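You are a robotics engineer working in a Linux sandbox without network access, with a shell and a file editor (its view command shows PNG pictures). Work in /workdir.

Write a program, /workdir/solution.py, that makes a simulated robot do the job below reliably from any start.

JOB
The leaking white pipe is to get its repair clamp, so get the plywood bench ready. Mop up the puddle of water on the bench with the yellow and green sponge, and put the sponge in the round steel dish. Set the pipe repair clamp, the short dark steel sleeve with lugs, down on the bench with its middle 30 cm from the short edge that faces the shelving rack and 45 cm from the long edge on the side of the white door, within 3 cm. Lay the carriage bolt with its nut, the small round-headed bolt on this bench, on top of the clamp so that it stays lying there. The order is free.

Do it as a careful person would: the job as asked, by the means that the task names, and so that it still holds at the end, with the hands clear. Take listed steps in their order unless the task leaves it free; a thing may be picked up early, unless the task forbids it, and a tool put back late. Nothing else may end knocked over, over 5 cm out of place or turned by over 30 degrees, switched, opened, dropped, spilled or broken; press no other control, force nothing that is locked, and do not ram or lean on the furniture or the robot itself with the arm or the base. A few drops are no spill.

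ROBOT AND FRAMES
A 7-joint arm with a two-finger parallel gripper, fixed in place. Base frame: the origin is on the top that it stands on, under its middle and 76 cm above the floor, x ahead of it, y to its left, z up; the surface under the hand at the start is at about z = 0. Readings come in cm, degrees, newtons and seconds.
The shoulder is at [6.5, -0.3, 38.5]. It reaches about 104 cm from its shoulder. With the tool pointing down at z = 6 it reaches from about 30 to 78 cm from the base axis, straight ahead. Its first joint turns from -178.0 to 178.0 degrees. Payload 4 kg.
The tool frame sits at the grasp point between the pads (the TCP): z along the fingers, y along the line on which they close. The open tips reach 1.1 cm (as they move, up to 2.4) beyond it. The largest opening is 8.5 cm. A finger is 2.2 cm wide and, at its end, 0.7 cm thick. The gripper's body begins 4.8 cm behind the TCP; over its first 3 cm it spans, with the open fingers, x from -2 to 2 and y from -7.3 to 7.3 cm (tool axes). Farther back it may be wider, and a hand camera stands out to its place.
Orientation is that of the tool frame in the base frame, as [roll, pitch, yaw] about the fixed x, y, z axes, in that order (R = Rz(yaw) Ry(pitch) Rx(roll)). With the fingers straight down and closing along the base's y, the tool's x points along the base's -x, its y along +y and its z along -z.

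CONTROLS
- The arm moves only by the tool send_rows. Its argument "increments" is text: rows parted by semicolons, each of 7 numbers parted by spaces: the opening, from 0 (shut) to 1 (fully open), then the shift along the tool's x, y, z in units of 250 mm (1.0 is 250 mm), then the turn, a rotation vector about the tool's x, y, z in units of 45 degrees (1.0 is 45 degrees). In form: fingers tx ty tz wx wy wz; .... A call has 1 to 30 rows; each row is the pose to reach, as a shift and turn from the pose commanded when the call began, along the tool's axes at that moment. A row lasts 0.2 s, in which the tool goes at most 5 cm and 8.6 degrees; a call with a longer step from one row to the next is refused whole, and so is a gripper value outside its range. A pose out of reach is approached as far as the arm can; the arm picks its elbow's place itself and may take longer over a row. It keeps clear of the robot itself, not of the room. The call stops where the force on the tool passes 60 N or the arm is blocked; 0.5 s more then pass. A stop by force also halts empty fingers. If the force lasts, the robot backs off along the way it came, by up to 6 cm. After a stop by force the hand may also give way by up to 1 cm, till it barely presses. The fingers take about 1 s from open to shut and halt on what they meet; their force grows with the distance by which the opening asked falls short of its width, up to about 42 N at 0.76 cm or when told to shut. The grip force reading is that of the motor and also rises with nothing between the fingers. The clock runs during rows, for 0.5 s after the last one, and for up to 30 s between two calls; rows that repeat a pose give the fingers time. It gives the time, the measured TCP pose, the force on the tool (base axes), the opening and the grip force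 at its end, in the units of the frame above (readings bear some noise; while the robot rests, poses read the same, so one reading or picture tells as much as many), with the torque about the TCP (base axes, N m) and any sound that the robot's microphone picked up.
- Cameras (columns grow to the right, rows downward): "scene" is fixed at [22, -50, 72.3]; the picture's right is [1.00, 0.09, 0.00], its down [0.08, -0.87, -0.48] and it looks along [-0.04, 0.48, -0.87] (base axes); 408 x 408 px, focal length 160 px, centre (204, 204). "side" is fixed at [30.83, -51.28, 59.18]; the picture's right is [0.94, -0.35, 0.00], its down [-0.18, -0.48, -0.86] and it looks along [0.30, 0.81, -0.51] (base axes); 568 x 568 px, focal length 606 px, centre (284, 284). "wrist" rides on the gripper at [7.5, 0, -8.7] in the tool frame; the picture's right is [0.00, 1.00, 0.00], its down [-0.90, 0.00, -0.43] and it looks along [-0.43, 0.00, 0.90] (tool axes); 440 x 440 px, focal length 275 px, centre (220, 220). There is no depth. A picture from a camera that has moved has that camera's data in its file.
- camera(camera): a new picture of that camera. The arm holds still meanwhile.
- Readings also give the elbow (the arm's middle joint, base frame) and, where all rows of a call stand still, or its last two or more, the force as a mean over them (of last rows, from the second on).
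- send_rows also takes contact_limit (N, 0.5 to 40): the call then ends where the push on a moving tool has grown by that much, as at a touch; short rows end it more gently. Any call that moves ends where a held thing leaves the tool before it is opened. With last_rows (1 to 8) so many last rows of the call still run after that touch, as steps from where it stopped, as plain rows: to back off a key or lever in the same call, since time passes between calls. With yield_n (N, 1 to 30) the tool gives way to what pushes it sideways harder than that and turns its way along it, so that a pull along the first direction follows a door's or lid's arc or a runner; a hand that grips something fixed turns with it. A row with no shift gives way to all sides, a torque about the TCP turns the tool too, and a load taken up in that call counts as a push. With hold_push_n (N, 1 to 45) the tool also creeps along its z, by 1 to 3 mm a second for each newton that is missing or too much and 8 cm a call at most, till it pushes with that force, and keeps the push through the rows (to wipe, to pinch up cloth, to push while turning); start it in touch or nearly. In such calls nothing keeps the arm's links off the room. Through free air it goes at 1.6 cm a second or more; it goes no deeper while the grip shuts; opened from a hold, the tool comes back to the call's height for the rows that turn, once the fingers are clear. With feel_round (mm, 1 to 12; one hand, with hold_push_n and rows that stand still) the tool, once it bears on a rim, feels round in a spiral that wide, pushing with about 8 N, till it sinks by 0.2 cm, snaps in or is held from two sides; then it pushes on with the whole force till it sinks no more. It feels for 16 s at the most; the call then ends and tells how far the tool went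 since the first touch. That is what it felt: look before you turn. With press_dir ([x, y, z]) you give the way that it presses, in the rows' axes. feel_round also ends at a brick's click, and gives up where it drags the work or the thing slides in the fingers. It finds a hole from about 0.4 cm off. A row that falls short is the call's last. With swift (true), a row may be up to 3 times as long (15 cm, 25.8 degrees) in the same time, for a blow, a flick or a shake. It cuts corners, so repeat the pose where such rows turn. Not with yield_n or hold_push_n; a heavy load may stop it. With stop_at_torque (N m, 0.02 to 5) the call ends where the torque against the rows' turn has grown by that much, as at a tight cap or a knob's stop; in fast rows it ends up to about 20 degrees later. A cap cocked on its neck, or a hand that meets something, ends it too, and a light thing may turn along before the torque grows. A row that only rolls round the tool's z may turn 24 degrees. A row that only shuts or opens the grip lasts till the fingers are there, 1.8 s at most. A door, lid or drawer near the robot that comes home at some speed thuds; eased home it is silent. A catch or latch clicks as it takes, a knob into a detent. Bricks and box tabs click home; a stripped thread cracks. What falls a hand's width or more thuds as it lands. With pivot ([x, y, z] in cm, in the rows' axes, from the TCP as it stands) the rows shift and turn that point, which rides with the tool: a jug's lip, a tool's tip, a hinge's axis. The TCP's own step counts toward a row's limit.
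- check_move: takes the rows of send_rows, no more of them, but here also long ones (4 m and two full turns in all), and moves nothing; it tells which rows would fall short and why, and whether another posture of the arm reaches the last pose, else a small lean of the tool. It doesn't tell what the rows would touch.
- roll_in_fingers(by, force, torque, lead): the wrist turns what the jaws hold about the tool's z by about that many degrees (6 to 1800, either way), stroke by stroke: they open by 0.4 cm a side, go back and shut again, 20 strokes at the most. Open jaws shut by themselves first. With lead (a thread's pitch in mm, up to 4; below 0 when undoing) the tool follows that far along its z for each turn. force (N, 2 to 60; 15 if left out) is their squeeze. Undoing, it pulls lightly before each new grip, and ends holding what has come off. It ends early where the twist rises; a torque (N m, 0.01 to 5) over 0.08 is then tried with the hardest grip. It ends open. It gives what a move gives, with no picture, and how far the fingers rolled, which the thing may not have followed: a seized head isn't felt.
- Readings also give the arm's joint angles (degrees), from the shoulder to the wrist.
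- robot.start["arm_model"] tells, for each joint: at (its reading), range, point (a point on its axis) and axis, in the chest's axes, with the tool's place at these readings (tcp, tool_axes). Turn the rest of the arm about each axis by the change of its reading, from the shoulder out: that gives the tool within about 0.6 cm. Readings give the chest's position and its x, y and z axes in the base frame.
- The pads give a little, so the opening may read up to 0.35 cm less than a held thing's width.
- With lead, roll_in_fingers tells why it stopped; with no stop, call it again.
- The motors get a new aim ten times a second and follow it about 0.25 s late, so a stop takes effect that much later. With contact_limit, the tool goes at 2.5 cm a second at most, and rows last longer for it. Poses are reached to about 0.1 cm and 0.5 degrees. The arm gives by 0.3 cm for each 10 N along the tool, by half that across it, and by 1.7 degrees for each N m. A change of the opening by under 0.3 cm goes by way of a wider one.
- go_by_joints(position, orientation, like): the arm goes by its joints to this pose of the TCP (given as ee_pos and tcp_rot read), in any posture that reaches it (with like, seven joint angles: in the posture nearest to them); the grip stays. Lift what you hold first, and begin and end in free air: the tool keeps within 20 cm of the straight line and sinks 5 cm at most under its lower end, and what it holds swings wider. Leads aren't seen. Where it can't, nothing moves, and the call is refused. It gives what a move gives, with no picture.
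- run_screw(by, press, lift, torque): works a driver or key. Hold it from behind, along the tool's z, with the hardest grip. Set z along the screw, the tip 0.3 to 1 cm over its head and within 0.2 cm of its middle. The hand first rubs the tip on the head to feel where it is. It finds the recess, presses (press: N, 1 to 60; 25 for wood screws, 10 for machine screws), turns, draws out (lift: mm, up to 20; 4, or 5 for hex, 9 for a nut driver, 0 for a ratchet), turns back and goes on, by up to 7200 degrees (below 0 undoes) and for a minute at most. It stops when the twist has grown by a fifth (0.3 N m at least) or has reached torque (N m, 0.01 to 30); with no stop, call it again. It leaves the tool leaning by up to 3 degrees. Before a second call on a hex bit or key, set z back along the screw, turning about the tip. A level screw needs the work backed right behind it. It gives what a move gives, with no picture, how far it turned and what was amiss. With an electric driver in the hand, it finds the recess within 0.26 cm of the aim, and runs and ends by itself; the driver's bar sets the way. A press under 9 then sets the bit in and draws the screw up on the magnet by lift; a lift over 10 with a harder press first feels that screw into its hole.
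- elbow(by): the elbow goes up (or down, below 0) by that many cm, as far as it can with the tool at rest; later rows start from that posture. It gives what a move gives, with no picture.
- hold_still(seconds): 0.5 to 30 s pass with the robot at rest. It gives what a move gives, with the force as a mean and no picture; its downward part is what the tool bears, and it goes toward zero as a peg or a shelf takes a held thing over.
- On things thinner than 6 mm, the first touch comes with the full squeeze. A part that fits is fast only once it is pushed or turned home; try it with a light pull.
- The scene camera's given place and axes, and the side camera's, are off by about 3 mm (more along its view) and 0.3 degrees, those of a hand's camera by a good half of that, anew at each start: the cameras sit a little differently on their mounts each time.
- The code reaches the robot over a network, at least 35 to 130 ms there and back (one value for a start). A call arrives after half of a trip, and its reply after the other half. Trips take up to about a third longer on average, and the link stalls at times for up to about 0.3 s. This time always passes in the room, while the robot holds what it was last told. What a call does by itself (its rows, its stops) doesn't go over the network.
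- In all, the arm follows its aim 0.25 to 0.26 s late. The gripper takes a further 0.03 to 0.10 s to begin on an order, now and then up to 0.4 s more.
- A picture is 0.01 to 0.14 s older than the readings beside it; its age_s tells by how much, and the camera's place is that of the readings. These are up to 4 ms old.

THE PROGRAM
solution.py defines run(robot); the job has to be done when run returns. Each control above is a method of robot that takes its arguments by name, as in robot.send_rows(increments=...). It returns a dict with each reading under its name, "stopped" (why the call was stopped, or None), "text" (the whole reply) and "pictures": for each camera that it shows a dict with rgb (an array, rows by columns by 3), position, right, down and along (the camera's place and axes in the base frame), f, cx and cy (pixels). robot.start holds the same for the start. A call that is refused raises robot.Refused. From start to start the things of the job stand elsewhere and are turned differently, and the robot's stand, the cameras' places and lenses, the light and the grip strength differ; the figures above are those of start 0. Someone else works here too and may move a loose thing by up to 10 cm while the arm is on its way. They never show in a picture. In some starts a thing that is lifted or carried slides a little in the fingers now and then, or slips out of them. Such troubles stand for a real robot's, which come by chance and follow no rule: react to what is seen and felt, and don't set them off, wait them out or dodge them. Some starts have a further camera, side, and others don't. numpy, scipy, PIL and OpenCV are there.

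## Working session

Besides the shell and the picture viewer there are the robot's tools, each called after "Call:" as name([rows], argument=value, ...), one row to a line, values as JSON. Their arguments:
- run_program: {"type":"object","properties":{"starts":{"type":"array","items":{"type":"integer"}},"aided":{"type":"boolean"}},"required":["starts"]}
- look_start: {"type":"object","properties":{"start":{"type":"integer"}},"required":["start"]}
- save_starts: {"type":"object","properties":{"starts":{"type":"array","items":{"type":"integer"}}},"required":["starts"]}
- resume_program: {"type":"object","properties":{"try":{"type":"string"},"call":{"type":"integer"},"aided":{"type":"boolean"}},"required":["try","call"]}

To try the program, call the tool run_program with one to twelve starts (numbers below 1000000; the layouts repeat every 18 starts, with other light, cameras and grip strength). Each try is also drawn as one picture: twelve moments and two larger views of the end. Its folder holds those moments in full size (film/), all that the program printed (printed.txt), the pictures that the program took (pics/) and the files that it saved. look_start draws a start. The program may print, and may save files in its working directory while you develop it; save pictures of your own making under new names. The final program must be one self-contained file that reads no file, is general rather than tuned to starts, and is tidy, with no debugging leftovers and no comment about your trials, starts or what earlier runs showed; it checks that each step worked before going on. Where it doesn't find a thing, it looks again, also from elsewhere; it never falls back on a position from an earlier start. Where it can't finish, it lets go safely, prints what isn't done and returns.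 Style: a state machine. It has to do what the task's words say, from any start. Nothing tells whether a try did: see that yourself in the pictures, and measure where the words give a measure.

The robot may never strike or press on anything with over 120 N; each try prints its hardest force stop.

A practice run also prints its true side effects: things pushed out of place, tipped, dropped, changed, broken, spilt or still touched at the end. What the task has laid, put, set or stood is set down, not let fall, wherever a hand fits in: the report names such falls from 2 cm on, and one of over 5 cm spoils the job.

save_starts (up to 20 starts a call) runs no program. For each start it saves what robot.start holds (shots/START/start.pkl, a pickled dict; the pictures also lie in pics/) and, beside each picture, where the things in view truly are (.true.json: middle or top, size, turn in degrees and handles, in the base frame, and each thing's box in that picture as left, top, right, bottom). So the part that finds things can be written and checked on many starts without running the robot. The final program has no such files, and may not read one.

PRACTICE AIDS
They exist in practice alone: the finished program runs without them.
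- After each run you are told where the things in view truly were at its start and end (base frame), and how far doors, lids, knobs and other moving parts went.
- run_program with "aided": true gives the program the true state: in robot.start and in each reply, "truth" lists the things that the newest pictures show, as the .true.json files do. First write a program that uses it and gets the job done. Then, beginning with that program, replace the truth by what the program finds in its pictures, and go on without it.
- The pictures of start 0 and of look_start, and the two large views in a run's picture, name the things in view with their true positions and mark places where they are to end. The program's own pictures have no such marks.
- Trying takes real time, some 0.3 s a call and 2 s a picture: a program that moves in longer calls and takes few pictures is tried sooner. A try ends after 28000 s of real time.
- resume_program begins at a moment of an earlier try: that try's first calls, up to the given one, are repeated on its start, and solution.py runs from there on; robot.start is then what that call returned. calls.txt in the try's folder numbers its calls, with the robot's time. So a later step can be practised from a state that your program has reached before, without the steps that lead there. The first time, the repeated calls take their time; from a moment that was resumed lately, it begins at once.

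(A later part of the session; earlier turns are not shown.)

View /workdir/v/t.png

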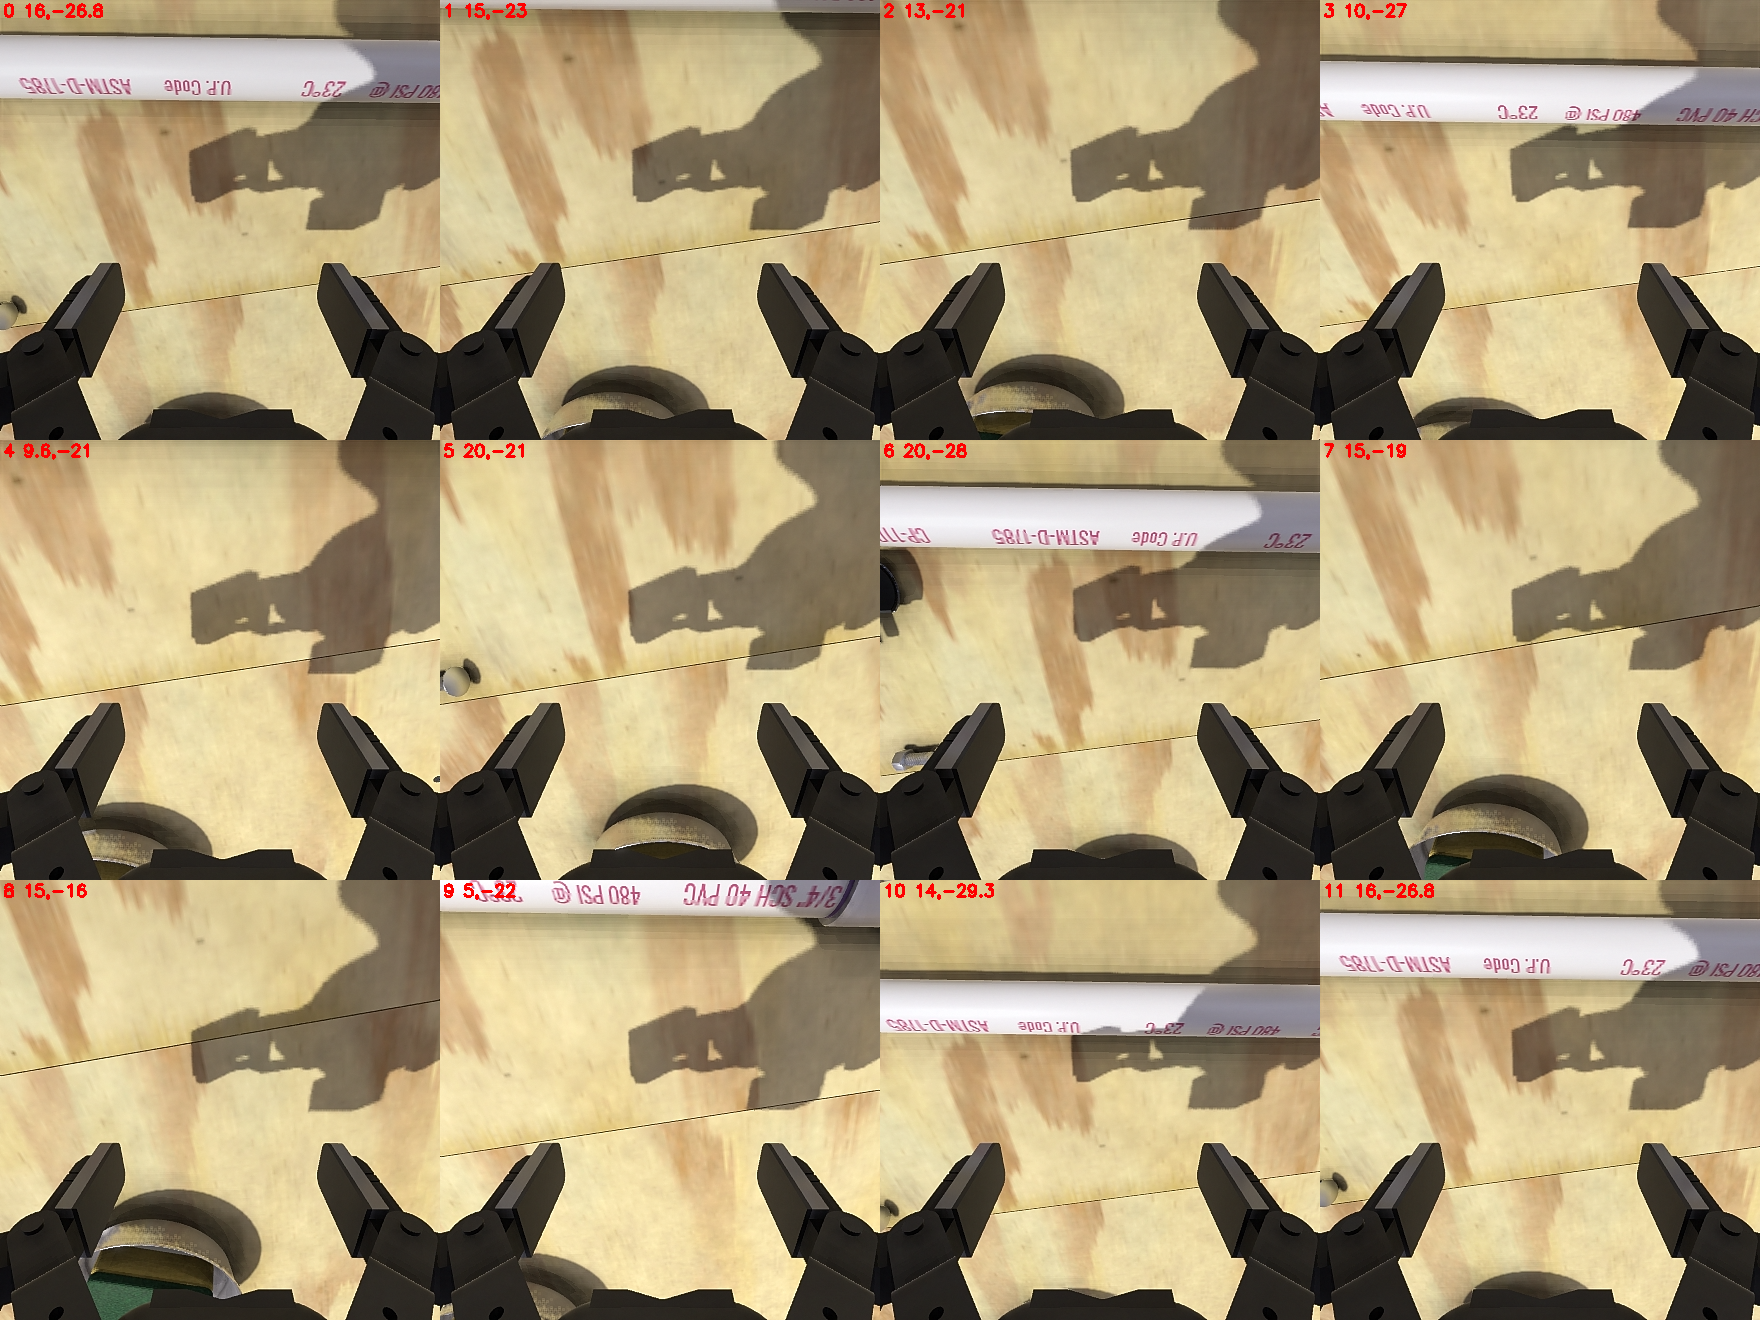

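```bash
cd /workdir && sed -n 18,30p runs/012_start36/calls.txt | cut -c1-220; ls runs/012_start36 runs/012_start36/film; sed -n 16,24p runs/012_start48/calls.txt | cut -c1-100;  sed -n 40,70p runs/012_start48/events.txt
```

```text
18 47.1 s send_rows
19 49.2 s send_rows
20 50.5 s send_rows
21 51.6 s hold_still
22 52.5 s send_rows
23 53.3 s send_rows
24 54.1 s send_rows
25 56.9 s send_rows
26 58.3 s send_rows
27 60.1 s send_rows
28 60.9 s send_rows
29 63.9 s send_rows
30 64.0 s camera
runs/012_start36:
calls.txt
events.txt
film
film.png
log.pkl
pics
printed.txt
solution.py

runs/012_start36/film:
00_0s.png
01_7s.png
02_40s.png
03_53s.png
04_64s.png
05_77s.png
06_101s.png
07_117s.png
08_134s.png
09_151s.png
10_179s.png
11_192s.png
16 43.3 s send_rows
17 43.4 s camera
18 45.1 s send_rows
19 45.8 s send_rows
20 48.8 s send_rows
21 50.4 s send_rows
22 51.6 s send_rows
23 52.7 s hold_still
24 54.2 s send_rows
> take_sponge t=128 cpu=29 pic=19 w=8.49 gf=0.1 z=23.36
   send {} z=23.37 aim=23.36 w=8.49 gf=0.0 F=[0.4, 0.0, 0.4] None
   sponge ([16.3, 64.7], 118, np.float64(0.96)) pic=19
   send {'contact_limit': 6.0} z=2.86 aim=2.90 w=8.49 gf=0.1 F=[0.5, -0.3, 0.0] None
   send {} z=3.11 aim=2.86 w=4.91 gf=6.4 F=[-0.3, -1.0, 3.7] None
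> mop t=140 cpu=30 pic=20 w=4.91 gf=6.4 z=3.11
   send {'contact_limit': 3.0} z=3.24 aim=1.70 w=4.86 gf=5.6 F=[0.6, 0.8, 1.8] stopped in row 11: the force on the tool changed by as much as was asked; the commanded pose now lies on the row's line, as far along as the tool got
> stow_sponge t=170 cpu=31 pic=22 w=4.86 gf=5.9 z=3.12
   dish ([19.9, 21.8], 0, np.float64(0.56)) pic=22
   send {'contact_limit': 3.0} z=4.68 aim=1.70 w=4.86 gf=5.9 F=[-0.1, 0.4, 1.2] stopped in row 15: the force on the tool changed by as much as was asked; the commanded pose now lies on the row's line, as far along as the tool got
   send {} z=4.58 aim=4.68 w=7.60 gf=0.0 F=[-0.2, 0.3, -0.3] None
> check_sponge t=184 cpu=31 pic=23 w=7.60 gf=0.0 z=10.69
   dish ([19.6, 21.5], 0, np.float64(0.79)) pic=23
   sponge ([20.0, 21.4], 58, np.float64(0.63)) pic=24
> inspect_water t=186 cpu=32 pic=25 w=7.60 gf=0.0 z=20.47
> take_clamp t=193 cpu=33 pic=27 w=7.60 gf=0.1 z=23.21
   send {} z=21.56 aim=21.50 w=5.48 gf=0.1 F=[-0.3, -0.3, -0.3] None
   clamp ([54.0, 49.6], -5, np.float64(0.81)) pic=28
   send {'contact_limit': 6.0} z=2.70 aim=2.77 w=5.48 gf=0.0 F=[0.8, 0.4, 0.3] None
   send {} z=2.69 aim=2.70 w=2.60 gf=34.0 F=[0.4, 0.0, 0.5] None
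> set_clamp t=208 cpu=34 pic=29 w=2.60 gf=34.0 z=2.69
   send {'contact_limit': 3.0} z=2.78 aim=1.57 w=2.60 gf=34.0 F=[-0.7, 0.0, 0.7] stopped in row 11: the force on the tool changed by as much as was asked; the commanded pose now lies on the row's line, as far along as the tool got
   send {} z=2.77 aim=2.78 w=5.52 gf=0.1 F=[0.2, -0.1, -0.6] None
> check_clamp t=222 cpu=34 pic=29 w=5.52 gf=0.1 z=8.73
   clamp ([31.5, 67.1], 70, np.float64(0.77)) pic=29
> take_bolt t=224 cpu=35 pic=30 w=5.52 gf=0.1 z=17.80
   send {} z=17.79 aim=17.80 w=3.23 gf=0.0 F=[0.6, -0.3, 0.5] None
   bolt ([42.0, 49.5], 87, np.float64(0.82)) pic=30
   send {'contact_limit': 6.0} z=2.77 aim=2.82 w=3.19 gf=0.1 F=[-1.0, 0.6, 0.8] None
   send {} z=2.80 aim=2.77 w=0.91 gf=34.2 F=[-0.2, -0.1, 0.1] None
> lay_bolt t=236 cpu=36 pic=31 w=0.91 gf=34.2 z=2.80
```

```bash
cd /workdir && ls && cat mk.sh && wc -l src/*.py && cat src/a_head.py src/b_arm.py
```

```text
bf.py
d1.py
d2.py
d3.py
d4.py
d5.py
d6.py
d7.py
d8.py
dbg.py
dev.py
dv.py
e1.py
e2.py
e3.py
e4.py
e5.py
lv.py
mk.sh
mont.py
pics
runs
shots
show.py
solution.py
src
start0
t1.py
t2.py
t3.py
tri.py
v
vv.py
x1.py
xl.py
#!/bin/sh
cd /workdir; cat src/*.py > solution.py; [ -n "$1" ] && cat "$1.py" >> solution.py; python -c "import solution"; wc -l solution.py
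  114 src/a_head.py
  186 src/b_arm.py
   67 src/c_view.py
  113 src/d_pattern.py
   80 src/e_bench.py
  210 src/f_plan.py
  399 src/g_job.py
 1169 total
"""Gets the plywood bench ready for the pipe repair.

The robot mops up the puddle, puts the sponge in the dish, sets the clamp down at
its measured place and lays the carriage bolt on top of it. The job is a state
machine (class Job): each state looks, acts, checks and names the next state.

Lengths are in cm and angles in degrees, in the robot's base frame; the bench top
is the plane z = 0.
"""
from collections import Counter
from dataclasses import dataclass, replace
from itertools import product

import cv2
import numpy as np
from scipy import ndimage, sparse
from scipy.sparse.csgraph import dijkstra
from scipy.spatial.transform import Rotation

UP = np.array([0.0, 0.0, 1.0])


class Trouble(Exception):
    """A step did not work out; the state machine decides how to go on."""


class OutOfReach(Trouble):
    """No pose of the arm serves."""


# ------------------------------------------------------------------ geometry

def wrap(angle):
    return (angle + 180.0) % 360.0 - 180.0


def unit(angle):
    """The level unit vector that points at this angle."""
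    return np.array([np.cos(np.radians(angle)), np.sin(np.radians(angle)), 0.0])


def bearing(vector):
    return float(np.degrees(np.arctan2(vector[1], vector[0])))


def flat(point, z=0.0):
    return np.array([point[0], point[1], z], float)


def apart(a, b):
    """Level distance between two points."""
    return float(np.hypot(a[0] - b[0], a[1] - b[1]))


@dataclass(frozen=True)
class Place:
    """A point on the bench top with a direction; serves as a local frame."""
    at: np.ndarray
    angle: float = 0.0
    score: float = 0.0

    def point(self, ahead, left=0.0, z=0.0):
        return flat(self.at, z) + ahead * unit(self.angle) + left * unit(self.angle + 90)

    def world(self, points):
        return flat(self.at) + np.asarray(points, float) @ self.axes()

    def local(self, points):
        return (np.asarray(points, float) - flat(self.at)) @ self.axes().T

    def axes(self):
        return np.array([unit(self.angle), unit(self.angle + 90), UP])


class Grid:
    """Square cells over a rectangle of a Place: columns run ahead, rows to the left."""

    def __init__(self, place, ahead, left, cell):
        self.place, self.cell = place, cell
        self.corner = np.array([ahead[0], left[0]], float)
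        self.ahead, self.left = np.meshgrid(np.arange(ahead[0], ahead[1] + cell / 2, cell),
                                            np.arange(left[0], left[1] + cell / 2, cell))
        self.shape = self.ahead.shape
        self.points = place.world(np.dstack([self.ahead, self.left, np.zeros(self.shape)]))

    @classmethod
    def around(cls, place, half, cell):
        return cls(place, (-half, half), (-half, half), cell)

    def point(self, column, row):
        return self.place.point(*(self.corner + self.cell * np.array([column, row])))

    def cells(self, points):
        """Column and row (not rounded) of these points."""
        return (self.place.local(points)[..., :2] - self.corner) / self.cell

    def index(self, points):
        column, row = np.moveaxis(np.round(self.cells(points)).astype(int), -1, 0)
        return np.clip(row, 0, self.shape[0] - 1), np.clip(column, 0, self.shape[1] - 1)

    def disc(self, radius):
        size = 2 * max(1, round(radius / self.cell)) + 1
        return cv2.getStructuringElement(cv2.MORPH_ELLIPSE, (size, size))

    def grow(self, layer, radius):
        grown = cv2.dilate(layer.astype(np.float32), self.disc(radius))
        return grown.astype(layer.dtype)

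    def shrink(self, mask, radius):
        return ~self.grow(~mask, radius)

    def distance(self, point):
        return np.hypot(self.points[..., 0] - point[0], self.points[..., 1] - point[1])


# ----------------------------------------------------------------------- arm

SHOULDER = np.array([6.0, 0.0, 38.5])
HAND_LENGTH = 30.95                     # wrist centre to TCP
WRIST_RANGE = (25.5, 72.5)              # usable distance from shoulder to wrist centre
FULL_OPENING = 8.5
CAMERA_MOUNT = np.array([7.5, 0.0, -8.7])
CAMERA_LEAN = 25.5                      # the hand camera looks back at the fingers by this much
FINGERS_DOWN = np.diag([1.0, -1.0, -1.0])


def azimuth(point):
    return bearing(point - SHOULDER)


def tool_axes(heading, pitch=0.0, roll=0.0):
    """Fingers down, camera toward the heading; pitch leans the fingertips that way."""
    return Rotation.from_euler("ZYX", [heading, -pitch, roll], degrees=True).as_matrix() @ FINGERS_DOWN


def tip_reach(opening):
    """How far the fingertips stand out beyond the TCP at this opening."""
    return np.sqrt(5.71 ** 2 - (opening / 2 - 0.54) ** 2) - 3.24


def tip_depth(axes, openings):
    """How far the lowest fingertip corner gets below the TCP over these openings."""
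    slope = np.abs(axes[2])
    return max(1.1 * slope[0] + (w / 2 + 0.7) * slope[1] + tip_reach(w) * slope[2] for w in openings)


@dataclass(frozen=True)
class Pose:
    at: np.ndarray
    axes: np.ndarray

    @property
    def heading(self):
        return bearing(self.axes[:, 0])

    def shifted(self, shift):
        return Pose(self.at + shift, self.axes)

    def backed(self, distance):
        return self.shifted(-distance * self.axes[:, 2])

    def world(self, points):
        return self.at + np.asarray(points, float) @ self.axes.T

    def turn_to(self, other):
        return Rotation.from_matrix(self.axes.T @ other.axes).as_rotvec(degrees=True)

    def stretch(self):
        return float(np.linalg.norm(self.at - HAND_LENGTH * self.axes[:, 2] - SHOULDER))

    def in_reach(self):
        return WRIST_RANGE[0] <= self.stretch() <= WRIST_RANGE[1]

    def leaned_into_reach(self):
        """This pose, leaned outward or inward as little as the arm needs."""
        sign = 1 if self.stretch() > WRIST_RANGE[1] else -1
        for lean in np.arange(0, 45, 0.25):
            turn = Rotation.from_rotvec(sign * lean * unit(azimuth(self.at) - 90), degrees=True)
            pose = Pose(self.at, turn.as_matrix() @ self.axes)
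            if pose.in_reach():
                return pose
        return self


class Arm:
    """Moves the tool through poses in the base frame and keeps the last readings."""

    def __init__(self, robot):
        self.robot = robot
        self.note(robot.start)
        self.opening = min(self.width, FULL_OPENING)

    def note(self, reply):
        self.reply = reply
        axes = Rotation.from_euler("xyz", reply["tcp_rot"], degrees=True).as_matrix()
        self.pose = Pose(np.array(reply["ee_pos"], float), axes)
        self.width = reply["grip_width"]
        return reply

    def picture(self, camera):
        return self.robot.camera(camera=camera)["pictures"][camera]

    def wait(self, seconds):
        self.note(self.robot.hold_still(seconds=seconds))

    def send(self, poses, **options):
        """Runs one row for each pose; tells why the arm stopped, or None."""
        for first in range(0, len(poses), 30):
            rows = [[self.opening / FULL_OPENING, *(self.pose.axes.T @ (pose.at - self.pose.at) / 25),
                     *(self.pose.turn_to(pose) / 45)] for pose in poses[first:first + 30]]
            text = "; ".join(" ".join(f"{value:.5f}" for value in row) for row in rows)
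            stopped = self.note(self.robot.send_rows(increments=text, **options))["stopped"]
            if stopped:
                return stopped
        return None

    def rows_through(self, poses, step):
        """Even steps of at most `step` cm and 7.5 degrees along straight lines through the poses."""
        knots = [self.pose, *poses]
        spans = [max(np.linalg.norm(b.at - a.at) / step, np.linalg.norm(a.turn_to(b)) / 7.5, 1e-6)
                 for a, b in zip(knots, knots[1:])]
        marks = np.concatenate([[0], np.cumsum(spans)])
        rows = []
        for mark in np.linspace(0, marks[-1], int(np.ceil(marks[-1])) + 1)[1:]:
            k = min(np.searchsorted(marks, mark) - 1, len(spans) - 1)
            a, b, share = knots[k], knots[k + 1], (mark - marks[k]) / spans[k]
            turn = Rotation.from_rotvec(share * a.turn_to(b), degrees=True).as_matrix()
            rows.append(Pose(a.at + share * (b.at - a.at), a.axes @ turn))
        return rows

    def move(self, *poses, step=4.0, **options):
        """A free move; raises Trouble if it is stopped or falls short."""
        stopped = self.send(self.rows_through(poses, step), **options)
        if stopped:
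            raise Trouble(f"the arm was stopped: {stopped}")
        if np.linalg.norm(self.pose.at - poses[-1].at) > 2.0:
            raise Trouble("the arm fell short of its aim")

    def settle(self, pose):
        """Takes out what a longer move has left over."""
        if np.linalg.norm(self.pose.at - pose.at) > 0.1 or np.linalg.norm(self.pose.turn_to(pose)) > 0.7:
            self.move(pose)

    def feel(self, pose, force, step=0.3):
        """Moves gently toward the pose; tells whether a touch ended the move."""
        return self.send(self.rows_through([pose], step), contact_limit=force) is not None

    def grip(self, opening):
        self.opening = float(np.clip(opening, 0.0, FULL_OPENING))
        self.send([self.pose] * 2)

    def rise_to(self, z):
        if self.pose.at[2] < z - 0.2:
            self.move(Pose(flat(self.pose.at, z), self.pose.axes).leaned_into_reach())

    def along(self, points, goal):
        """Poses at the points that turn the hand to the goal's axes, the way the wrist allows."""
        def attitude(pose):
            turn = Rotation.from_euler("z", -azimuth(pose.at), degrees=True).as_matrix()
            return Rotation.from_matrix(turn @ pose.axes @ FINGERS_DOWN).as_euler("ZYX", degrees=True)

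        first, last = attitude(self.pose), attitude(goal)
        joints = self.reply["joint angles"]
        twist = joints[6] + joints[4] * np.cos(np.radians(joints[5]))
        first[0] = twist + wrap(first[0] - twist)
        poses = []
        for point, share in zip(points, np.linspace(0, 1, len(points) + 1)[1:]):
            swing, nod, roll = first + share * (last - first)
            poses.append(Pose(point, tool_axes(azimuth(point) + swing, -nod, roll)).leaned_into_reach())
        return poses

    def travel(self, goal, floor):
        """Goes round the robot's own base to the goal, with the TCP above `floor` on the way."""
        self.rise_to(floor)
        ends = [np.array([azimuth(p), apart(p, SHOULDER), max(p[2], floor)]) for p in (self.pose.at, goal.at)]
        points = [flat(SHOULDER, z) + radius * unit(angle) for angle, radius, z in np.linspace(*ends, 41)[1:]]
        self.move(*self.along(points, goal), goal)


def camera_pose(target, height, swing=0.0, slant=0.0):
    """A hand pose that shows the target from `height` above the bench, clear of the fingers.

    The camera stands `slant` degrees off the vertical, on the side of its heading, which is
    `swing` degrees off the radial; both give way to what the arm can reach.
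    """
    best = None
    for swung, extra in product((swing, swing / 2, 0.0), range(-50, 51, 5)):
        heading = azimuth(target) + swung
        axes = tool_axes(heading, CAMERA_LEAN - 13 - slant - extra)
        eye = flat(target, height) + height * np.tan(np.radians(slant + extra)) * unit(heading)
        pose = Pose(eye - axes @ CAMERA_MOUNT, axes)
        wrist = pose.at - HAND_LENGTH * axes[:, 2]
        cost = abs(extra) + 0.3 * abs(swung - swing)
        if 30 < pose.stretch() < 71 and apart(wrist, SHOULDER) > 27 and abs(azimuth(wrist)) < 135:
            if best is None or cost < best[0]:
                best = cost, pose
    if best is None:
        raise OutOfReach("no pose of the arm shows that spot")
    return best[1]
```

```bash
cd /workdir && cat src/c_view.py src/d_pattern.py
```

```text
# -------------------------------------------------------------------- vision

def ramp(values, low, high):
    return np.clip((values - low) / (high - low), 0.0, 1.0).astype(np.float32)


class View:
    """One picture with its camera, and layers that rate each pixel from 0 to 1.

    All colours are taken relative to the plywood in the same picture, and mostly as a
    tone that neither shadows nor the wood's grain change.
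    """

    def __init__(self, picture, hand=None, width=FULL_OPENING, load=None):
        self.rgb = np.asarray(picture["rgb"], np.float32)
        self.eye = np.array(picture["position"], float)
        self.axes = np.array([picture["right"], picture["down"], picture["along"]], float)
        self.focal = picture["f"]
        self.centre = np.array([picture["cx"], picture["cy"]]) - 0.5
        self.clear = self.clear_of_hand(hand, width, load)

        rgb = cv2.GaussianBlur(self.rgb, (0, 0), 0.7)
        yellowness = rgb @ np.float32([0.5, 0.5, -1.0])
        plywood = self.clear & (yellowness >= 0.6 * np.percentile(yellowness[self.clear], 95))
        self.logs = np.log(rgb + 4) - np.median(np.log(rgb[plywood] + 4), axis=0)
        tone = self.logs @ np.float32([0.5, -1.5, 1.0])
        tone -= np.median(tone[plywood])
        red = self.logs[..., 0]
        grey, vivid = ramp(tone, 0.05, 0.16), ramp(-tone, 0.1, 0.25)
        dark = grey * ramp(-red, 0.2, 0.45)
        water = cv2.GaussianBlur(self.logs @ np.float32([-5.9, -3.2, 5.1]), (0, 0), 1.0)
        lit = cv2.erode(np.float32((water < 1.7) & (red > -0.5) & (np.abs(tone) < 0.13)), np.ones((5, 5)))
        self.tone = tone
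        self.layers = {"grey": grey, "dark": dark, "vivid": vivid,
                       "pale": grey * ramp(red, -1.1, -0.8),
                       "green": vivid * ramp(self.logs[..., 1] - red, 0.2, 0.45),
                       "wood": (1 - grey) * (1 - vivid) * ramp(red, -0.75, -0.45),
                       "lit": lit, "wet": lit * ramp(water, 0.35, 0.85)}

    def clear_of_hand(self, hand, width, load):
        """The pixels that the gripper and its load (corners in the tool frame) leave free."""
        clear = np.ones(self.rgb.shape[:2], np.uint8)
        if hand is not None:
            tips = [[1.1, side * width / 2, tip_reach(width)] for side in (-1, 1)]
            (left, row), (right, _) = self.pixels(hand.world(tips)).astype(int)
            clear[row - 12:] = 0
            clear[:int(0.88 * len(clear)), left + 12:max(right - 12, 0)] = 1
        if load is not None:
            hull = cv2.convexHull(self.pixels(hand.world(load)).astype(np.int32))
            cv2.polylines(cv2.fillConvexPoly(clear, hull, 0), [hull], True, 0, 24)
        return clear > 0

    def pixels(self, points):
        seen = (points - self.eye) @ self.axes.T
        depth = np.maximum(seen[..., 2:], 1e-3)
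        return np.clip(self.centre + self.focal * seen[..., :2] / depth, -1e4, 1e4).astype(np.float32)

    def sample(self, layer, points, hidden=0.0):
        """What a layer holds where these points (a table of them) show."""
        layer = np.where(self.clear, self.layers[layer] if isinstance(layer, str) else layer, hidden)
        return cv2.remap(layer.astype(np.float32), self.pixels(points), None, cv2.INTER_LINEAR,
                         borderMode=cv2.BORDER_CONSTANT, borderValue=hidden)

    def sees(self, points):
        return self.sample(self.clear, points) > 0.99


def patch(step, *boxes):
    """Points that fill boxes given as (ahead from, to, left from, to)."""
    def spread(low, high):
        count = max(1, round((high - low) / step))
        return low + (np.arange(count) + 0.5) * (high - low) / count
    return np.array([(a, b) for box in boxes for a in spread(*box[:2]) for b in spread(*box[2:])])


def flanks(step, *box):
    """A box and its mirror image on the right."""
    return patch(step, box, (box[0], box[1], -box[3], -box[2]))


def ring(*radii):
    return np.array([radius * unit(15 * (k + i / len(radii)))[:2]
                     for i, radius in enumerate(radii) for k in range(24)])


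def laid_out(points, spots, angles):
    """A table of the local points (columns) at each of the spots and angles (rows)."""
    cos, sin = np.cos(np.radians(angles))[:, None], np.sin(np.radians(angles))[:, None]
    a, b = points.T
    return spots[:, None] + np.stack([cos * a - sin * b, sin * a + cos * b, 0 * cos * a], axis=-1)


def climb(rate, place, step, turn):
    """The best rated place near this one, found in ever finer steps."""
    offsets = np.array(list(product((0, -1, 1, -2, 2), repeat=3)), float)
    for scale in (1, 0.6, 0.35, 0.2, 0.1):
        spots = place.world(offsets * [1, 1, 0] * scale * step)
        angles = place.angle + offsets[:, 2] * scale * turn
        scores = rate(spots, angles)
        best = np.argmax(scores)
        place = Place(spots[best], wrap(angles[best]), scores[best])
    return place


@dataclass(frozen=True)
class Pattern:
    """What a thing looks like from above: zones that a layer must fill (1) or leave empty (0).

    A zone lists the heights between which the thing's outline runs there, so that it
    follows the outline in slanted views too. The first zone lies on the thing itself.
    """
    zones: tuple                        # (layer, 1 or 0, heights, points)
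    step: float                         # spacing of the places tried
    angles: np.ndarray                  # the directions tried
    good: float                         # the least score that counts as found

    def rate(self, view, spots, angles, every=1):
        """Scores from 0 to 1 for rows of spots (x, y, 0) and their angles."""
        scores = np.ones(len(spots))
        for layer, wanted, heights, points in self.zones:
            points = laid_out(points[::every], spots, angles)
            seen = np.array([view.sample(layer, points + z * UP, hidden=0.5) for z in heights])
            misfit = 1 - seen.mean(axis=0) if wanted else seen.min(axis=0)
            scores *= 1 - 0.9 * misfit.mean(axis=1)
        return scores

    def refine(self, view, place):
        turn = self.angles[1] / 3 if len(self.angles) > 1 else 0.0
        return climb(lambda spots, angles: self.rate(view, spots, angles), place, self.step / 2, turn)

    def find(self, view, area, leniency=1.0):
        """The best match in an area (a Place with its ranges ahead and left), or None."""
        grid = Grid(*area, self.step)
        layer, _, heights, points = self.zones[0]
        marked = view.sample(layer, grid.points + heights[-1] * UP) > 0.3
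        spots = grid.points[grid.grow(marked, np.hypot(*points.T).min())][:30000]
        if len(spots) == 0:
            return None
        scores = np.array([self.rate(view, spots, np.full(len(spots), angle), 3) for angle in self.angles])
        places = []
        for _ in range(4):
            turn, spot = np.unravel_index(np.argmax(scores), scores.shape)
            places.append(self.refine(view, Place(spots[spot], self.angles[turn])))
            same = np.linalg.norm(spots - spots[spot], axis=1) < 5 * self.step
            scores[np.ix_(np.abs(wrap(self.angles - self.angles[turn])) < 35, same)] = 0
        best = max(places, key=lambda place: place.score)
        return best if best.score >= leniency * self.good else None


def sponge_pattern(layer, heights):
    return Pattern(((layer, 1, heights, patch(0.45, (-4.5, 4.5, -3, 3))),
                    (layer, 0, heights, flanks(0.45, -4.5, 4.5, 3, 4)),
                    (layer, 0, heights, patch(0.45, (4.5, 5.5, -3, 3), (-5.5, -4.5, -3, 3)))),
                   1.0, np.arange(0, 180, 15), 0.6)


# Ahead is along the sponge, from the clamp's lugs to its sleeve, and from the bolt's head to its nut.
SPONGE_TOP = sponge_pattern("green", (2.6, 3.2))
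SPONGE_BODY = sponge_pattern("vivid", (0.2, 3.2))
DISH_RIM = Pattern((("grey", 1, (4.2,), ring(5.8, 6.2, 6.6, 6.9, 7.2)),
                ("grey", 0, (4.2,), ring(7.5, 7.8, 8.1, 8.5, 8.9))), 1.0, np.zeros(1), 0.6)
CLAMP_TOP = Pattern((("dark", 1, (1.75,), patch(0.45, (-0.7, 2.45, -3.8, 3.8))),
                 ("grey", 1, (0.5, 2.85), flanks(0.25, -2.9, -1.0, 0.5, 1.3)),
                 ("grey", 0, (0.3, 2.85), flanks(0.35, -2.9, -1.5, 1.3, 3.0)),
                 ("grey", 0, (0.3, 2.85), patch(0.25, (-3.9, -2.9, -1.3, 1.3))),
                 ("dark", 0, (0.5, 3.0), flanks(0.35, -0.7, 2.45, 3.8, 4.8)),
                 ("dark", 0, (1.2, 2.3), np.vstack([patch(0.35, (2.45, 3.15, -3.8, 3.8)),
                                                    flanks(0.35, -1.4, -0.7, 1.8, 3.8)]))),
                0.7, np.arange(0, 360, 15), 0.45)
BOLT_TOP = Pattern((("grey", 1, (1.3,), patch(0.25, (-1.85, 2.15, -0.4, 0.4))),
                ("grey", 0, (1.3,), patch(0.3, (-1.85, 2.15, 0.5, 1.4))),
                ("grey", 0, (1.3,), patch(0.3, (-1.85, 2.15, -1.4, -0.5))),
                ("grey", 0, (1.3,), patch(0.25, (2.15, 3.35, -0.4, 0.4))),
                ("grey", 0, (1.3,), patch(0.25, (-3.05, -1.85, -0.4, 0.4)))), 0.4, np.arange(0, 180, 15), 0.6)
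PIPE_RADIUS = 1.35
PIPE_TOP = Pattern((("pale", 1, (1.6,), patch(0.65, (-10, 10, -1.3, 1.3))),
                ("pale", 0, (1.6,), patch(0.35, (-10, 10, 1.35, 2.05))),
                ("pale", 0, (1.6,), patch(0.35, (-10, 10, -2.05, -1.35)))), 1.0, np.arange(0, 180, 6), 0.55)
```

```bash
cd /workdir && cat src/e_bench.py src/f_plan.py
```

```text
# --------------------------------------------------------------------- bench

HALF_LENGTH, HALF_WIDTH = 76.0, 38.0    # the bench's frame: ahead to the rack, left to the door


def whole(bench):
    return bench, (1 - HALF_LENGTH, HALF_LENGTH - 1), (1 - HALF_WIDTH, HALF_WIDTH - 1)


def around(point, half):
    return Place(flat(point)), (-half, half), (-half, half)


def fit_bench(view):
    """The bench's frame from an overview; the hose lies at the corner away from rack and door."""
    fits = []
    for angle in range(0, 180, 2):
        grid = Grid.around(Place(np.zeros(3), angle), 150, 2.0)
        plywood = view.sample("wood", grid.points, hidden=0.2) - 0.2
        filled = cv2.blur(plywood, (int(HALF_LENGTH) + 1, int(HALF_WIDTH) + 1), borderType=cv2.BORDER_CONSTANT)
        _, score, _, cell = cv2.minMaxLoc(filled)
        fits.append(Place(grid.point(*cell), angle, score))
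    bench = max(fits, key=lambda fit: fit.score)
    if bench.score < 0.25:
        return None
    bench = fit_edges(bench, [view])
    grid = Grid(*whole(bench), 0.5)
    vivid = view.sample("vivid", grid.points) > 0.4
    hose = vivid & ~grid.grow(grid.shrink(vivid, 2.5), 5.0)
    return bench if (grid.ahead + grid.left)[hose].sum() <= 0 else replace(bench, angle=bench.angle + 180)


def fit_edges(bench, views):
    """Sets the bench's outline on the plywood's edges in these views."""
    def rim(inset):
        length, width = np.arange(3 - HALF_LENGTH, HALF_LENGTH - 2, 3), np.arange(3 - HALF_WIDTH, HALF_WIDTH - 2, 3)
        return np.array([point for depth in (0.3, 0.9, 1.5, 2.1) for side in (-1, 1) for point in
                         [*((a, side * (HALF_WIDTH - inset * depth)) for a in length),
                          *((side * (HALF_LENGTH - inset * depth), b) for b in width)]])

    def rate(spots, angles):
        inner, outer = laid_out(rim(1), spots, angles), laid_out(rim(-1), spots, angles)
        return sum(np.maximum(view.sample("wood", inner, 0.0) - view.sample("wood", outer, 1.0), 0).mean(axis=1)
                   for view in views)

    return climb(rate, bench, 1.2, 0.8)


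class HeightMap:
    """How high things may stand on the bench: all space through which no bare plywood was seen."""
    LEVELS = np.arange(0.5, 8.0)

    def __init__(self, bench):
        self.grid = Grid(*whole(bench), 0.5)
        self.unseen = np.ones((len(self.LEVELS), *self.grid.shape), bool)
        self.doubts = np.full(self.unseen.shape, 2)

    def add(self, view):
        """Plywood behind a cell clears it; it fills again if three later views show something there."""
        grid, foreign = self.grid, np.maximum(view.layers["grey"], view.layers["vivid"])
        for unseen, doubts, z in zip(self.unseen, self.doubts, self.LEVELS):
            points = grid.points + z * UP
            seen = grid.shrink(view.sees(points), 1.0)
            unseen &= ~seen
            behind = grid.place.local(view.eye + (points - view.eye) * view.eye[2] / (view.eye[2] - z))
            seen &= (np.abs(behind[..., :2]) < [HALF_LENGTH - 2.5, HALF_WIDTH - 2.5]).all(axis=-1)
            filled = grid.grow(view.sample(foreign, points) > 0.5, 0.5)
            doubts[seen] = np.where(filled, doubts + 1, 0)[seen]

    def heights(self):
        return ((self.unseen | (self.doubts >= 3)) * (self.LEVELS[:, None, None] + 0.5)).max(axis=0)


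def water_map(views, grid):
    """Which cells are wet, and which cells any view shows in full light."""
    lit = sum(view.sample("lit", grid.points) for view in views)
    wet = sum(view.sample("wet", grid.points) for view in views) > 0.5 * np.maximum(lit, 0.5)
    return wet, lit > 0.5


# ------------------------------------------------------------------ planning

CARRY_HEIGHT = 2.8                      # loads are carried low, round other things
MARGIN = 1.2                            # and this far above those that they must cross


@dataclass(frozen=True, eq=False)
class Thing:
    name: str
    patterns: tuple
    footprint: np.ndarray               # points (ahead, left) in its own frame
    height: float
    opening: float = 0.0                # of the fingers, before and after the grip
    squeeze: float = 0.0                # opening asked for in the grip
    widths: tuple = ()                  # range of the opening while it is held

    def find(self, view, area, leniency=1.0):
        return next(filter(None, (pattern.find(view, area, leniency) for pattern in self.patterns)), None)

    def points(self, z=0.0):
        return np.column_stack([self.footprint, np.full(len(self.footprint), z)])


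def rectangle(behind, ahead, side):
    return np.array(list(product(np.linspace(behind, ahead, 2 + int(2 * (ahead - behind))),
                                 np.linspace(-side, side, 2 + int(4 * side)))))


SPONGE = Thing("sponge", (SPONGE_TOP, SPONGE_BODY), rectangle(-4.5, 4.5, 3.0), 3.2, 8.5, 4.7, (4.0, 6.5))
DISH = Thing("dish", (DISH_RIM,), np.vstack([ring(*np.arange(0.5, 7.6, 0.25))]), 4.2)
CLAMP = Thing("clamp", (CLAMP_TOP,), np.vstack([rectangle(-0.7, 2.4, 3.8), rectangle(-3.0, -0.7, 1.3)]),
              3.5, 5.5, 0.0, (2.0, 3.2))
BOLT = Thing("bolt", (BOLT_TOP,), rectangle(-2.2, 2.2, 1.0), 2.0, 3.2, 0.0, (0.55, 1.35))

BOLT_AXIS = 0.9 * UP                    # the middle of the bolt as it lies on the bench
BOLT_SEAT = (-0.45, 0.0, 4.25)          # and as it lies on the clamp, head on the lug, nut on the sleeve
BOLT_TILT = 11.0                        # by which its nut end is raised to lie there


@dataclass(frozen=True)
class Hold:
    """A grip: the tool's pose in the frame of the thing as it rests on the bench."""
    thing: Thing
    grip: Pose

    def pose(self, place, lift=0.0):
        return Pose(place.world(self.grip.at) + lift * UP, place.axes().T @ self.grip.axes)

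    def load(self, z=0.0):
        """The thing's footprint at its height z, in the tool frame."""
        return (self.thing.points(z) - self.grip.at) @ self.grip.axes

    def lean(self):
        return float(np.degrees(np.arccos(min(1.0, -self.grip.axes[2, 2]))))

    def on_clamp(self, clamp):
        """The tool's pose with the bolt of this hold on its seat."""
        turn = clamp.axes().T @ Rotation.from_euler("y", -BOLT_TILT, degrees=True).as_matrix()
        return Pose(clamp.world(BOLT_SEAT) + turn @ (self.grip.at - BOLT_AXIS), turn @ self.grip.axes)


def hand_points(opening):
    """Low points of fingertips, knuckles, body and camera, in the tool frame."""
    half, tip = opening / 2, tip_reach(opening)
    return np.array([*product((-1.1, 0, 1.1), (-half - 0.7, -half, half, half + 0.7), (tip,)),
                     *product((-1.1, 1.1), (-half - 1.5, half + 1.5), (-1.0,)),
                     *product((-2, 0, 2), np.linspace(-7.3, 7.3, 11), (-4.8,)),
                     *product((6, 7.5, 9), (-2, 0, 2), (-7.5,))])


def grip_at(point, axes, openings, depth=0.3):
    """The tool with the line of its fingers through the point, and its tips `depth` above the bench."""
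    z = tip_depth(axes, openings) + depth
    return Pose(np.asarray(point, float) + (z - point[2]) / axes[2, 2] * axes[:, 2], axes)


class Terrain:
    """Heights on the bench: what the map shows, with the known things at their true heights."""

    def __init__(self, space, places, pipe, without=None):
        self.grid = grid = space.grid
        heights = space.heights()
        known = np.zeros(grid.shape)
        if pipe is not None:
            aside = np.abs(pipe.local(grid.points)[..., 1])
            known[(aside < 1.7) & (heights > 0)] = 3.4
            heights[aside < 4.0] = 0
        for thing, place in places.items():
            covered = np.zeros(grid.shape, bool)
            covered[grid.index(place.world(thing.points()))] = True
            heights[grid.grow(covered, 2.5)] = 0
            if thing is not without:
                known = np.maximum(known, thing.height * grid.shrink(grid.grow(covered, 1.0), 1.0))
        self.heights = np.maximum(heights, known)
        self.room = ndimage.distance_transform_edt(self.heights < CARRY_HEIGHT - 0.5) * grid.cell
        self.radius = grid.distance(SHOULDER)

    def overlap(self, pose, points, heights=None):
        """By how much these points of the tool frame lie deeper than things are high."""
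        points = pose.world(points)
        below = (self.heights if heights is None else heights)[self.grid.index(points)]
        return float(np.max(np.where(below > 0, below - points[:, 2], 0.0).clip(0)))

    def route(self, start, goal, radius):
        """Points about 2 cm apart on the roomiest short way from the start to the goal."""
        grid = self.grid
        cost = (1 + 0.15 * np.clip(radius + 3 - self.room, 0, None) ** 2 + 10 * (self.room < radius)
                + 0.3 * np.clip(np.abs(self.radius - 50) - 22, 0, None))
        nodes = np.arange(cost.size).reshape(grid.shape)
        links = [(nodes[:, :-1], nodes[:, 1:], 1), (nodes[:-1], nodes[1:], 1),
                 (nodes[:-1, :-1], nodes[1:, 1:], 1.41), (nodes[:-1, 1:], nodes[1:, :-1], 1.41)]
        a, b, length = (np.concatenate([np.broadcast_to(link[k], link[0].shape).ravel() for link in links])
                        for k in range(3))
        graph = sparse.csr_matrix((length * (cost.flat[a] + cost.flat[b]), (a, b)), (cost.size, cost.size))
        _, toward = dijkstra(graph, False, nodes[grid.index(goal)], return_predecessors=True)
        way = [nodes[grid.index(start)]]
        while toward[way[-1]] >= 0:
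            way.append(toward[way[-1]])
        points = ndimage.uniform_filter1d(grid.points.reshape(-1, 3)[way], 9, axis=0, mode="nearest")
        return [*points[3:-2:3], flat(goal)]

    def raised(self, poses, hold):
        """The poses at the heights that keep hand and load clear, rising early and sinking late."""
        heights = self.grid.grow(self.heights, 1.0) + MARGIN
        load, hand = hold.load(), hand_points(hold.thing.opening / 2)
        levels = []
        for pose in poses:
            pose = pose.shifted((CARRY_HEIGHT - pose.world(load)[:, 2].min()) * UP)
            levels.append(pose.at[2] + self.overlap(pose, np.vstack([load, hand]), heights))
        levels = ndimage.maximum_filter1d(levels, 3, mode="nearest")
        return [Pose(flat(pose.at, z), pose.axes).leaned_into_reach() for pose, z in zip(poses, levels)]

    def free_spot(self, near, avoid):
        """A roomy spot in easy reach, near one point and away from some others."""
        cost = (self.grid.distance(near) + 20 * np.clip(10 - self.room, 0, None)
                + 20 * np.clip(np.abs(self.radius - 50) - 15, 0, None))
        for point in avoid:
            cost += 20 * np.clip(15 - self.grid.distance(point), 0, None)
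        return self.grid.points[np.unravel_index(np.argmin(cost), cost.shape)]


def cheapest(options, what):
    """The second entry of the (cost, choice) pair that costs least."""
    options = list(options)
    if not options:
        raise OutOfReach(f"the {what} is out of the arm's reach")
    return min(options, key=lambda option: option[0])[1]


def twist(pose):
    """How far the wrist is turned from its middle in this pose."""
    return abs(wrap(pose.heading - azimuth(pose.at)))


def sponge_holds(sponge, terrain):
    """Across its width; upright where the arm reaches, else leaning and as square as may be."""
    for end, skew, slide in product((0, 180), (0, -12, 12, -24, 24), (0, -1.5, 1.5)):
        middle = sponge.point(slide, 0, 2.2)
        pose = Pose(flat(middle, 3.0), tool_axes(sponge.angle + end + skew))
        for _ in range(3):
            pose = grip_at(middle, pose.leaned_into_reach().axes, (SPONGE.squeeze, FULL_OPENING), 0.35)
        roll = abs(np.degrees(np.arcsin(pose.axes[2, 1])))
        place = replace(sponge, angle=sponge.angle + end)
        hold = Hold(SPONGE, Pose(place.local(pose.at), place.axes() @ pose.axes))
        if hold.lean() < 1:
            hold = Hold(SPONGE, Pose(flat(hold.grip.at, 2.9), hold.grip.axes))
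        yield (roll + 0.2 * hold.lean() + 0.25 * abs(skew) + 1.5 * abs(slide) + 0.02 * twist(pose)
               + 4 * terrain.overlap(pose, hand_points(FULL_OPENING))), (hold, place)


def clamp_holds(clamp, goal, terrain):
    """By the lugs, which leaves the sprung sleeve alone; with the place where it is to stand."""
    hand = hand_points(CLAMP.opening)
    for pitch in range(-36, 37, 2):
        hold = Hold(CLAMP, grip_at((-2.25, 0, 1.0), tool_axes(0, pitch), (2.6, CLAMP.opening), 0.35))
        if not hold.pose(clamp).in_reach():
            continue
        for swing in range(-180, 180, 20):
            place = Place(goal, azimuth(goal) + swing)
            pose = hold.pose(place)
            if pose.in_reach():
                yield (abs(pitch) + 0.1 * abs(swing)
                       + 10 * terrain.overlap(pose, np.vstack([hand, hold.load()]))), (hold, place)


def bolt_holds(bolt, clamp):
    """By the shank, leaning so that the arm reaches both the bolt and its seat."""
    for pitch, roll in product(range(-35, 36, 2), (0, -8, 8, -16, 16)):
        hold = Hold(BOLT, grip_at(BOLT_AXIS, tool_axes(0, pitch, roll), (0.9, BOLT.opening)))
        if hold.pose(bolt).in_reach() and hold.on_clamp(clamp).in_reach():
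            yield abs(pitch - 3) + 3 * abs(roll), hold


def mop_strokes(water, pipe):
    """Places of the sponge, in rows, that cover these wet points up to the pipe's side."""
    middle = water.mean(axis=0)
    angle, limit = azimuth(middle), np.inf
    if pipe is not None and np.abs(pipe.local(water)[:, 1]).min() < 8:
        aside = pipe.local(middle)[1]
        angle, limit = pipe.angle - 90 * np.sign(aside), abs(aside) - PIPE_RADIUS
    frame = Place(middle, angle)
    (rear, right, _), (front, left, _) = frame.local(water).min(axis=0), frame.local(water).max(axis=0)
    last = (limit if front > limit - 3 else front + 1.5) - 4.5
    first = min(rear - 1.5 + 4.5, last)
    sides = [min(right + 1.0, 0), max(left - 1.0, 0)]
    rows = np.linspace(first, last, 1 + int(np.ceil((last - first) / 5)))
    return [Place(frame.point(ahead, side), angle)
            for k, ahead in enumerate(rows) for side in sides[::(-1) ** k]]
```

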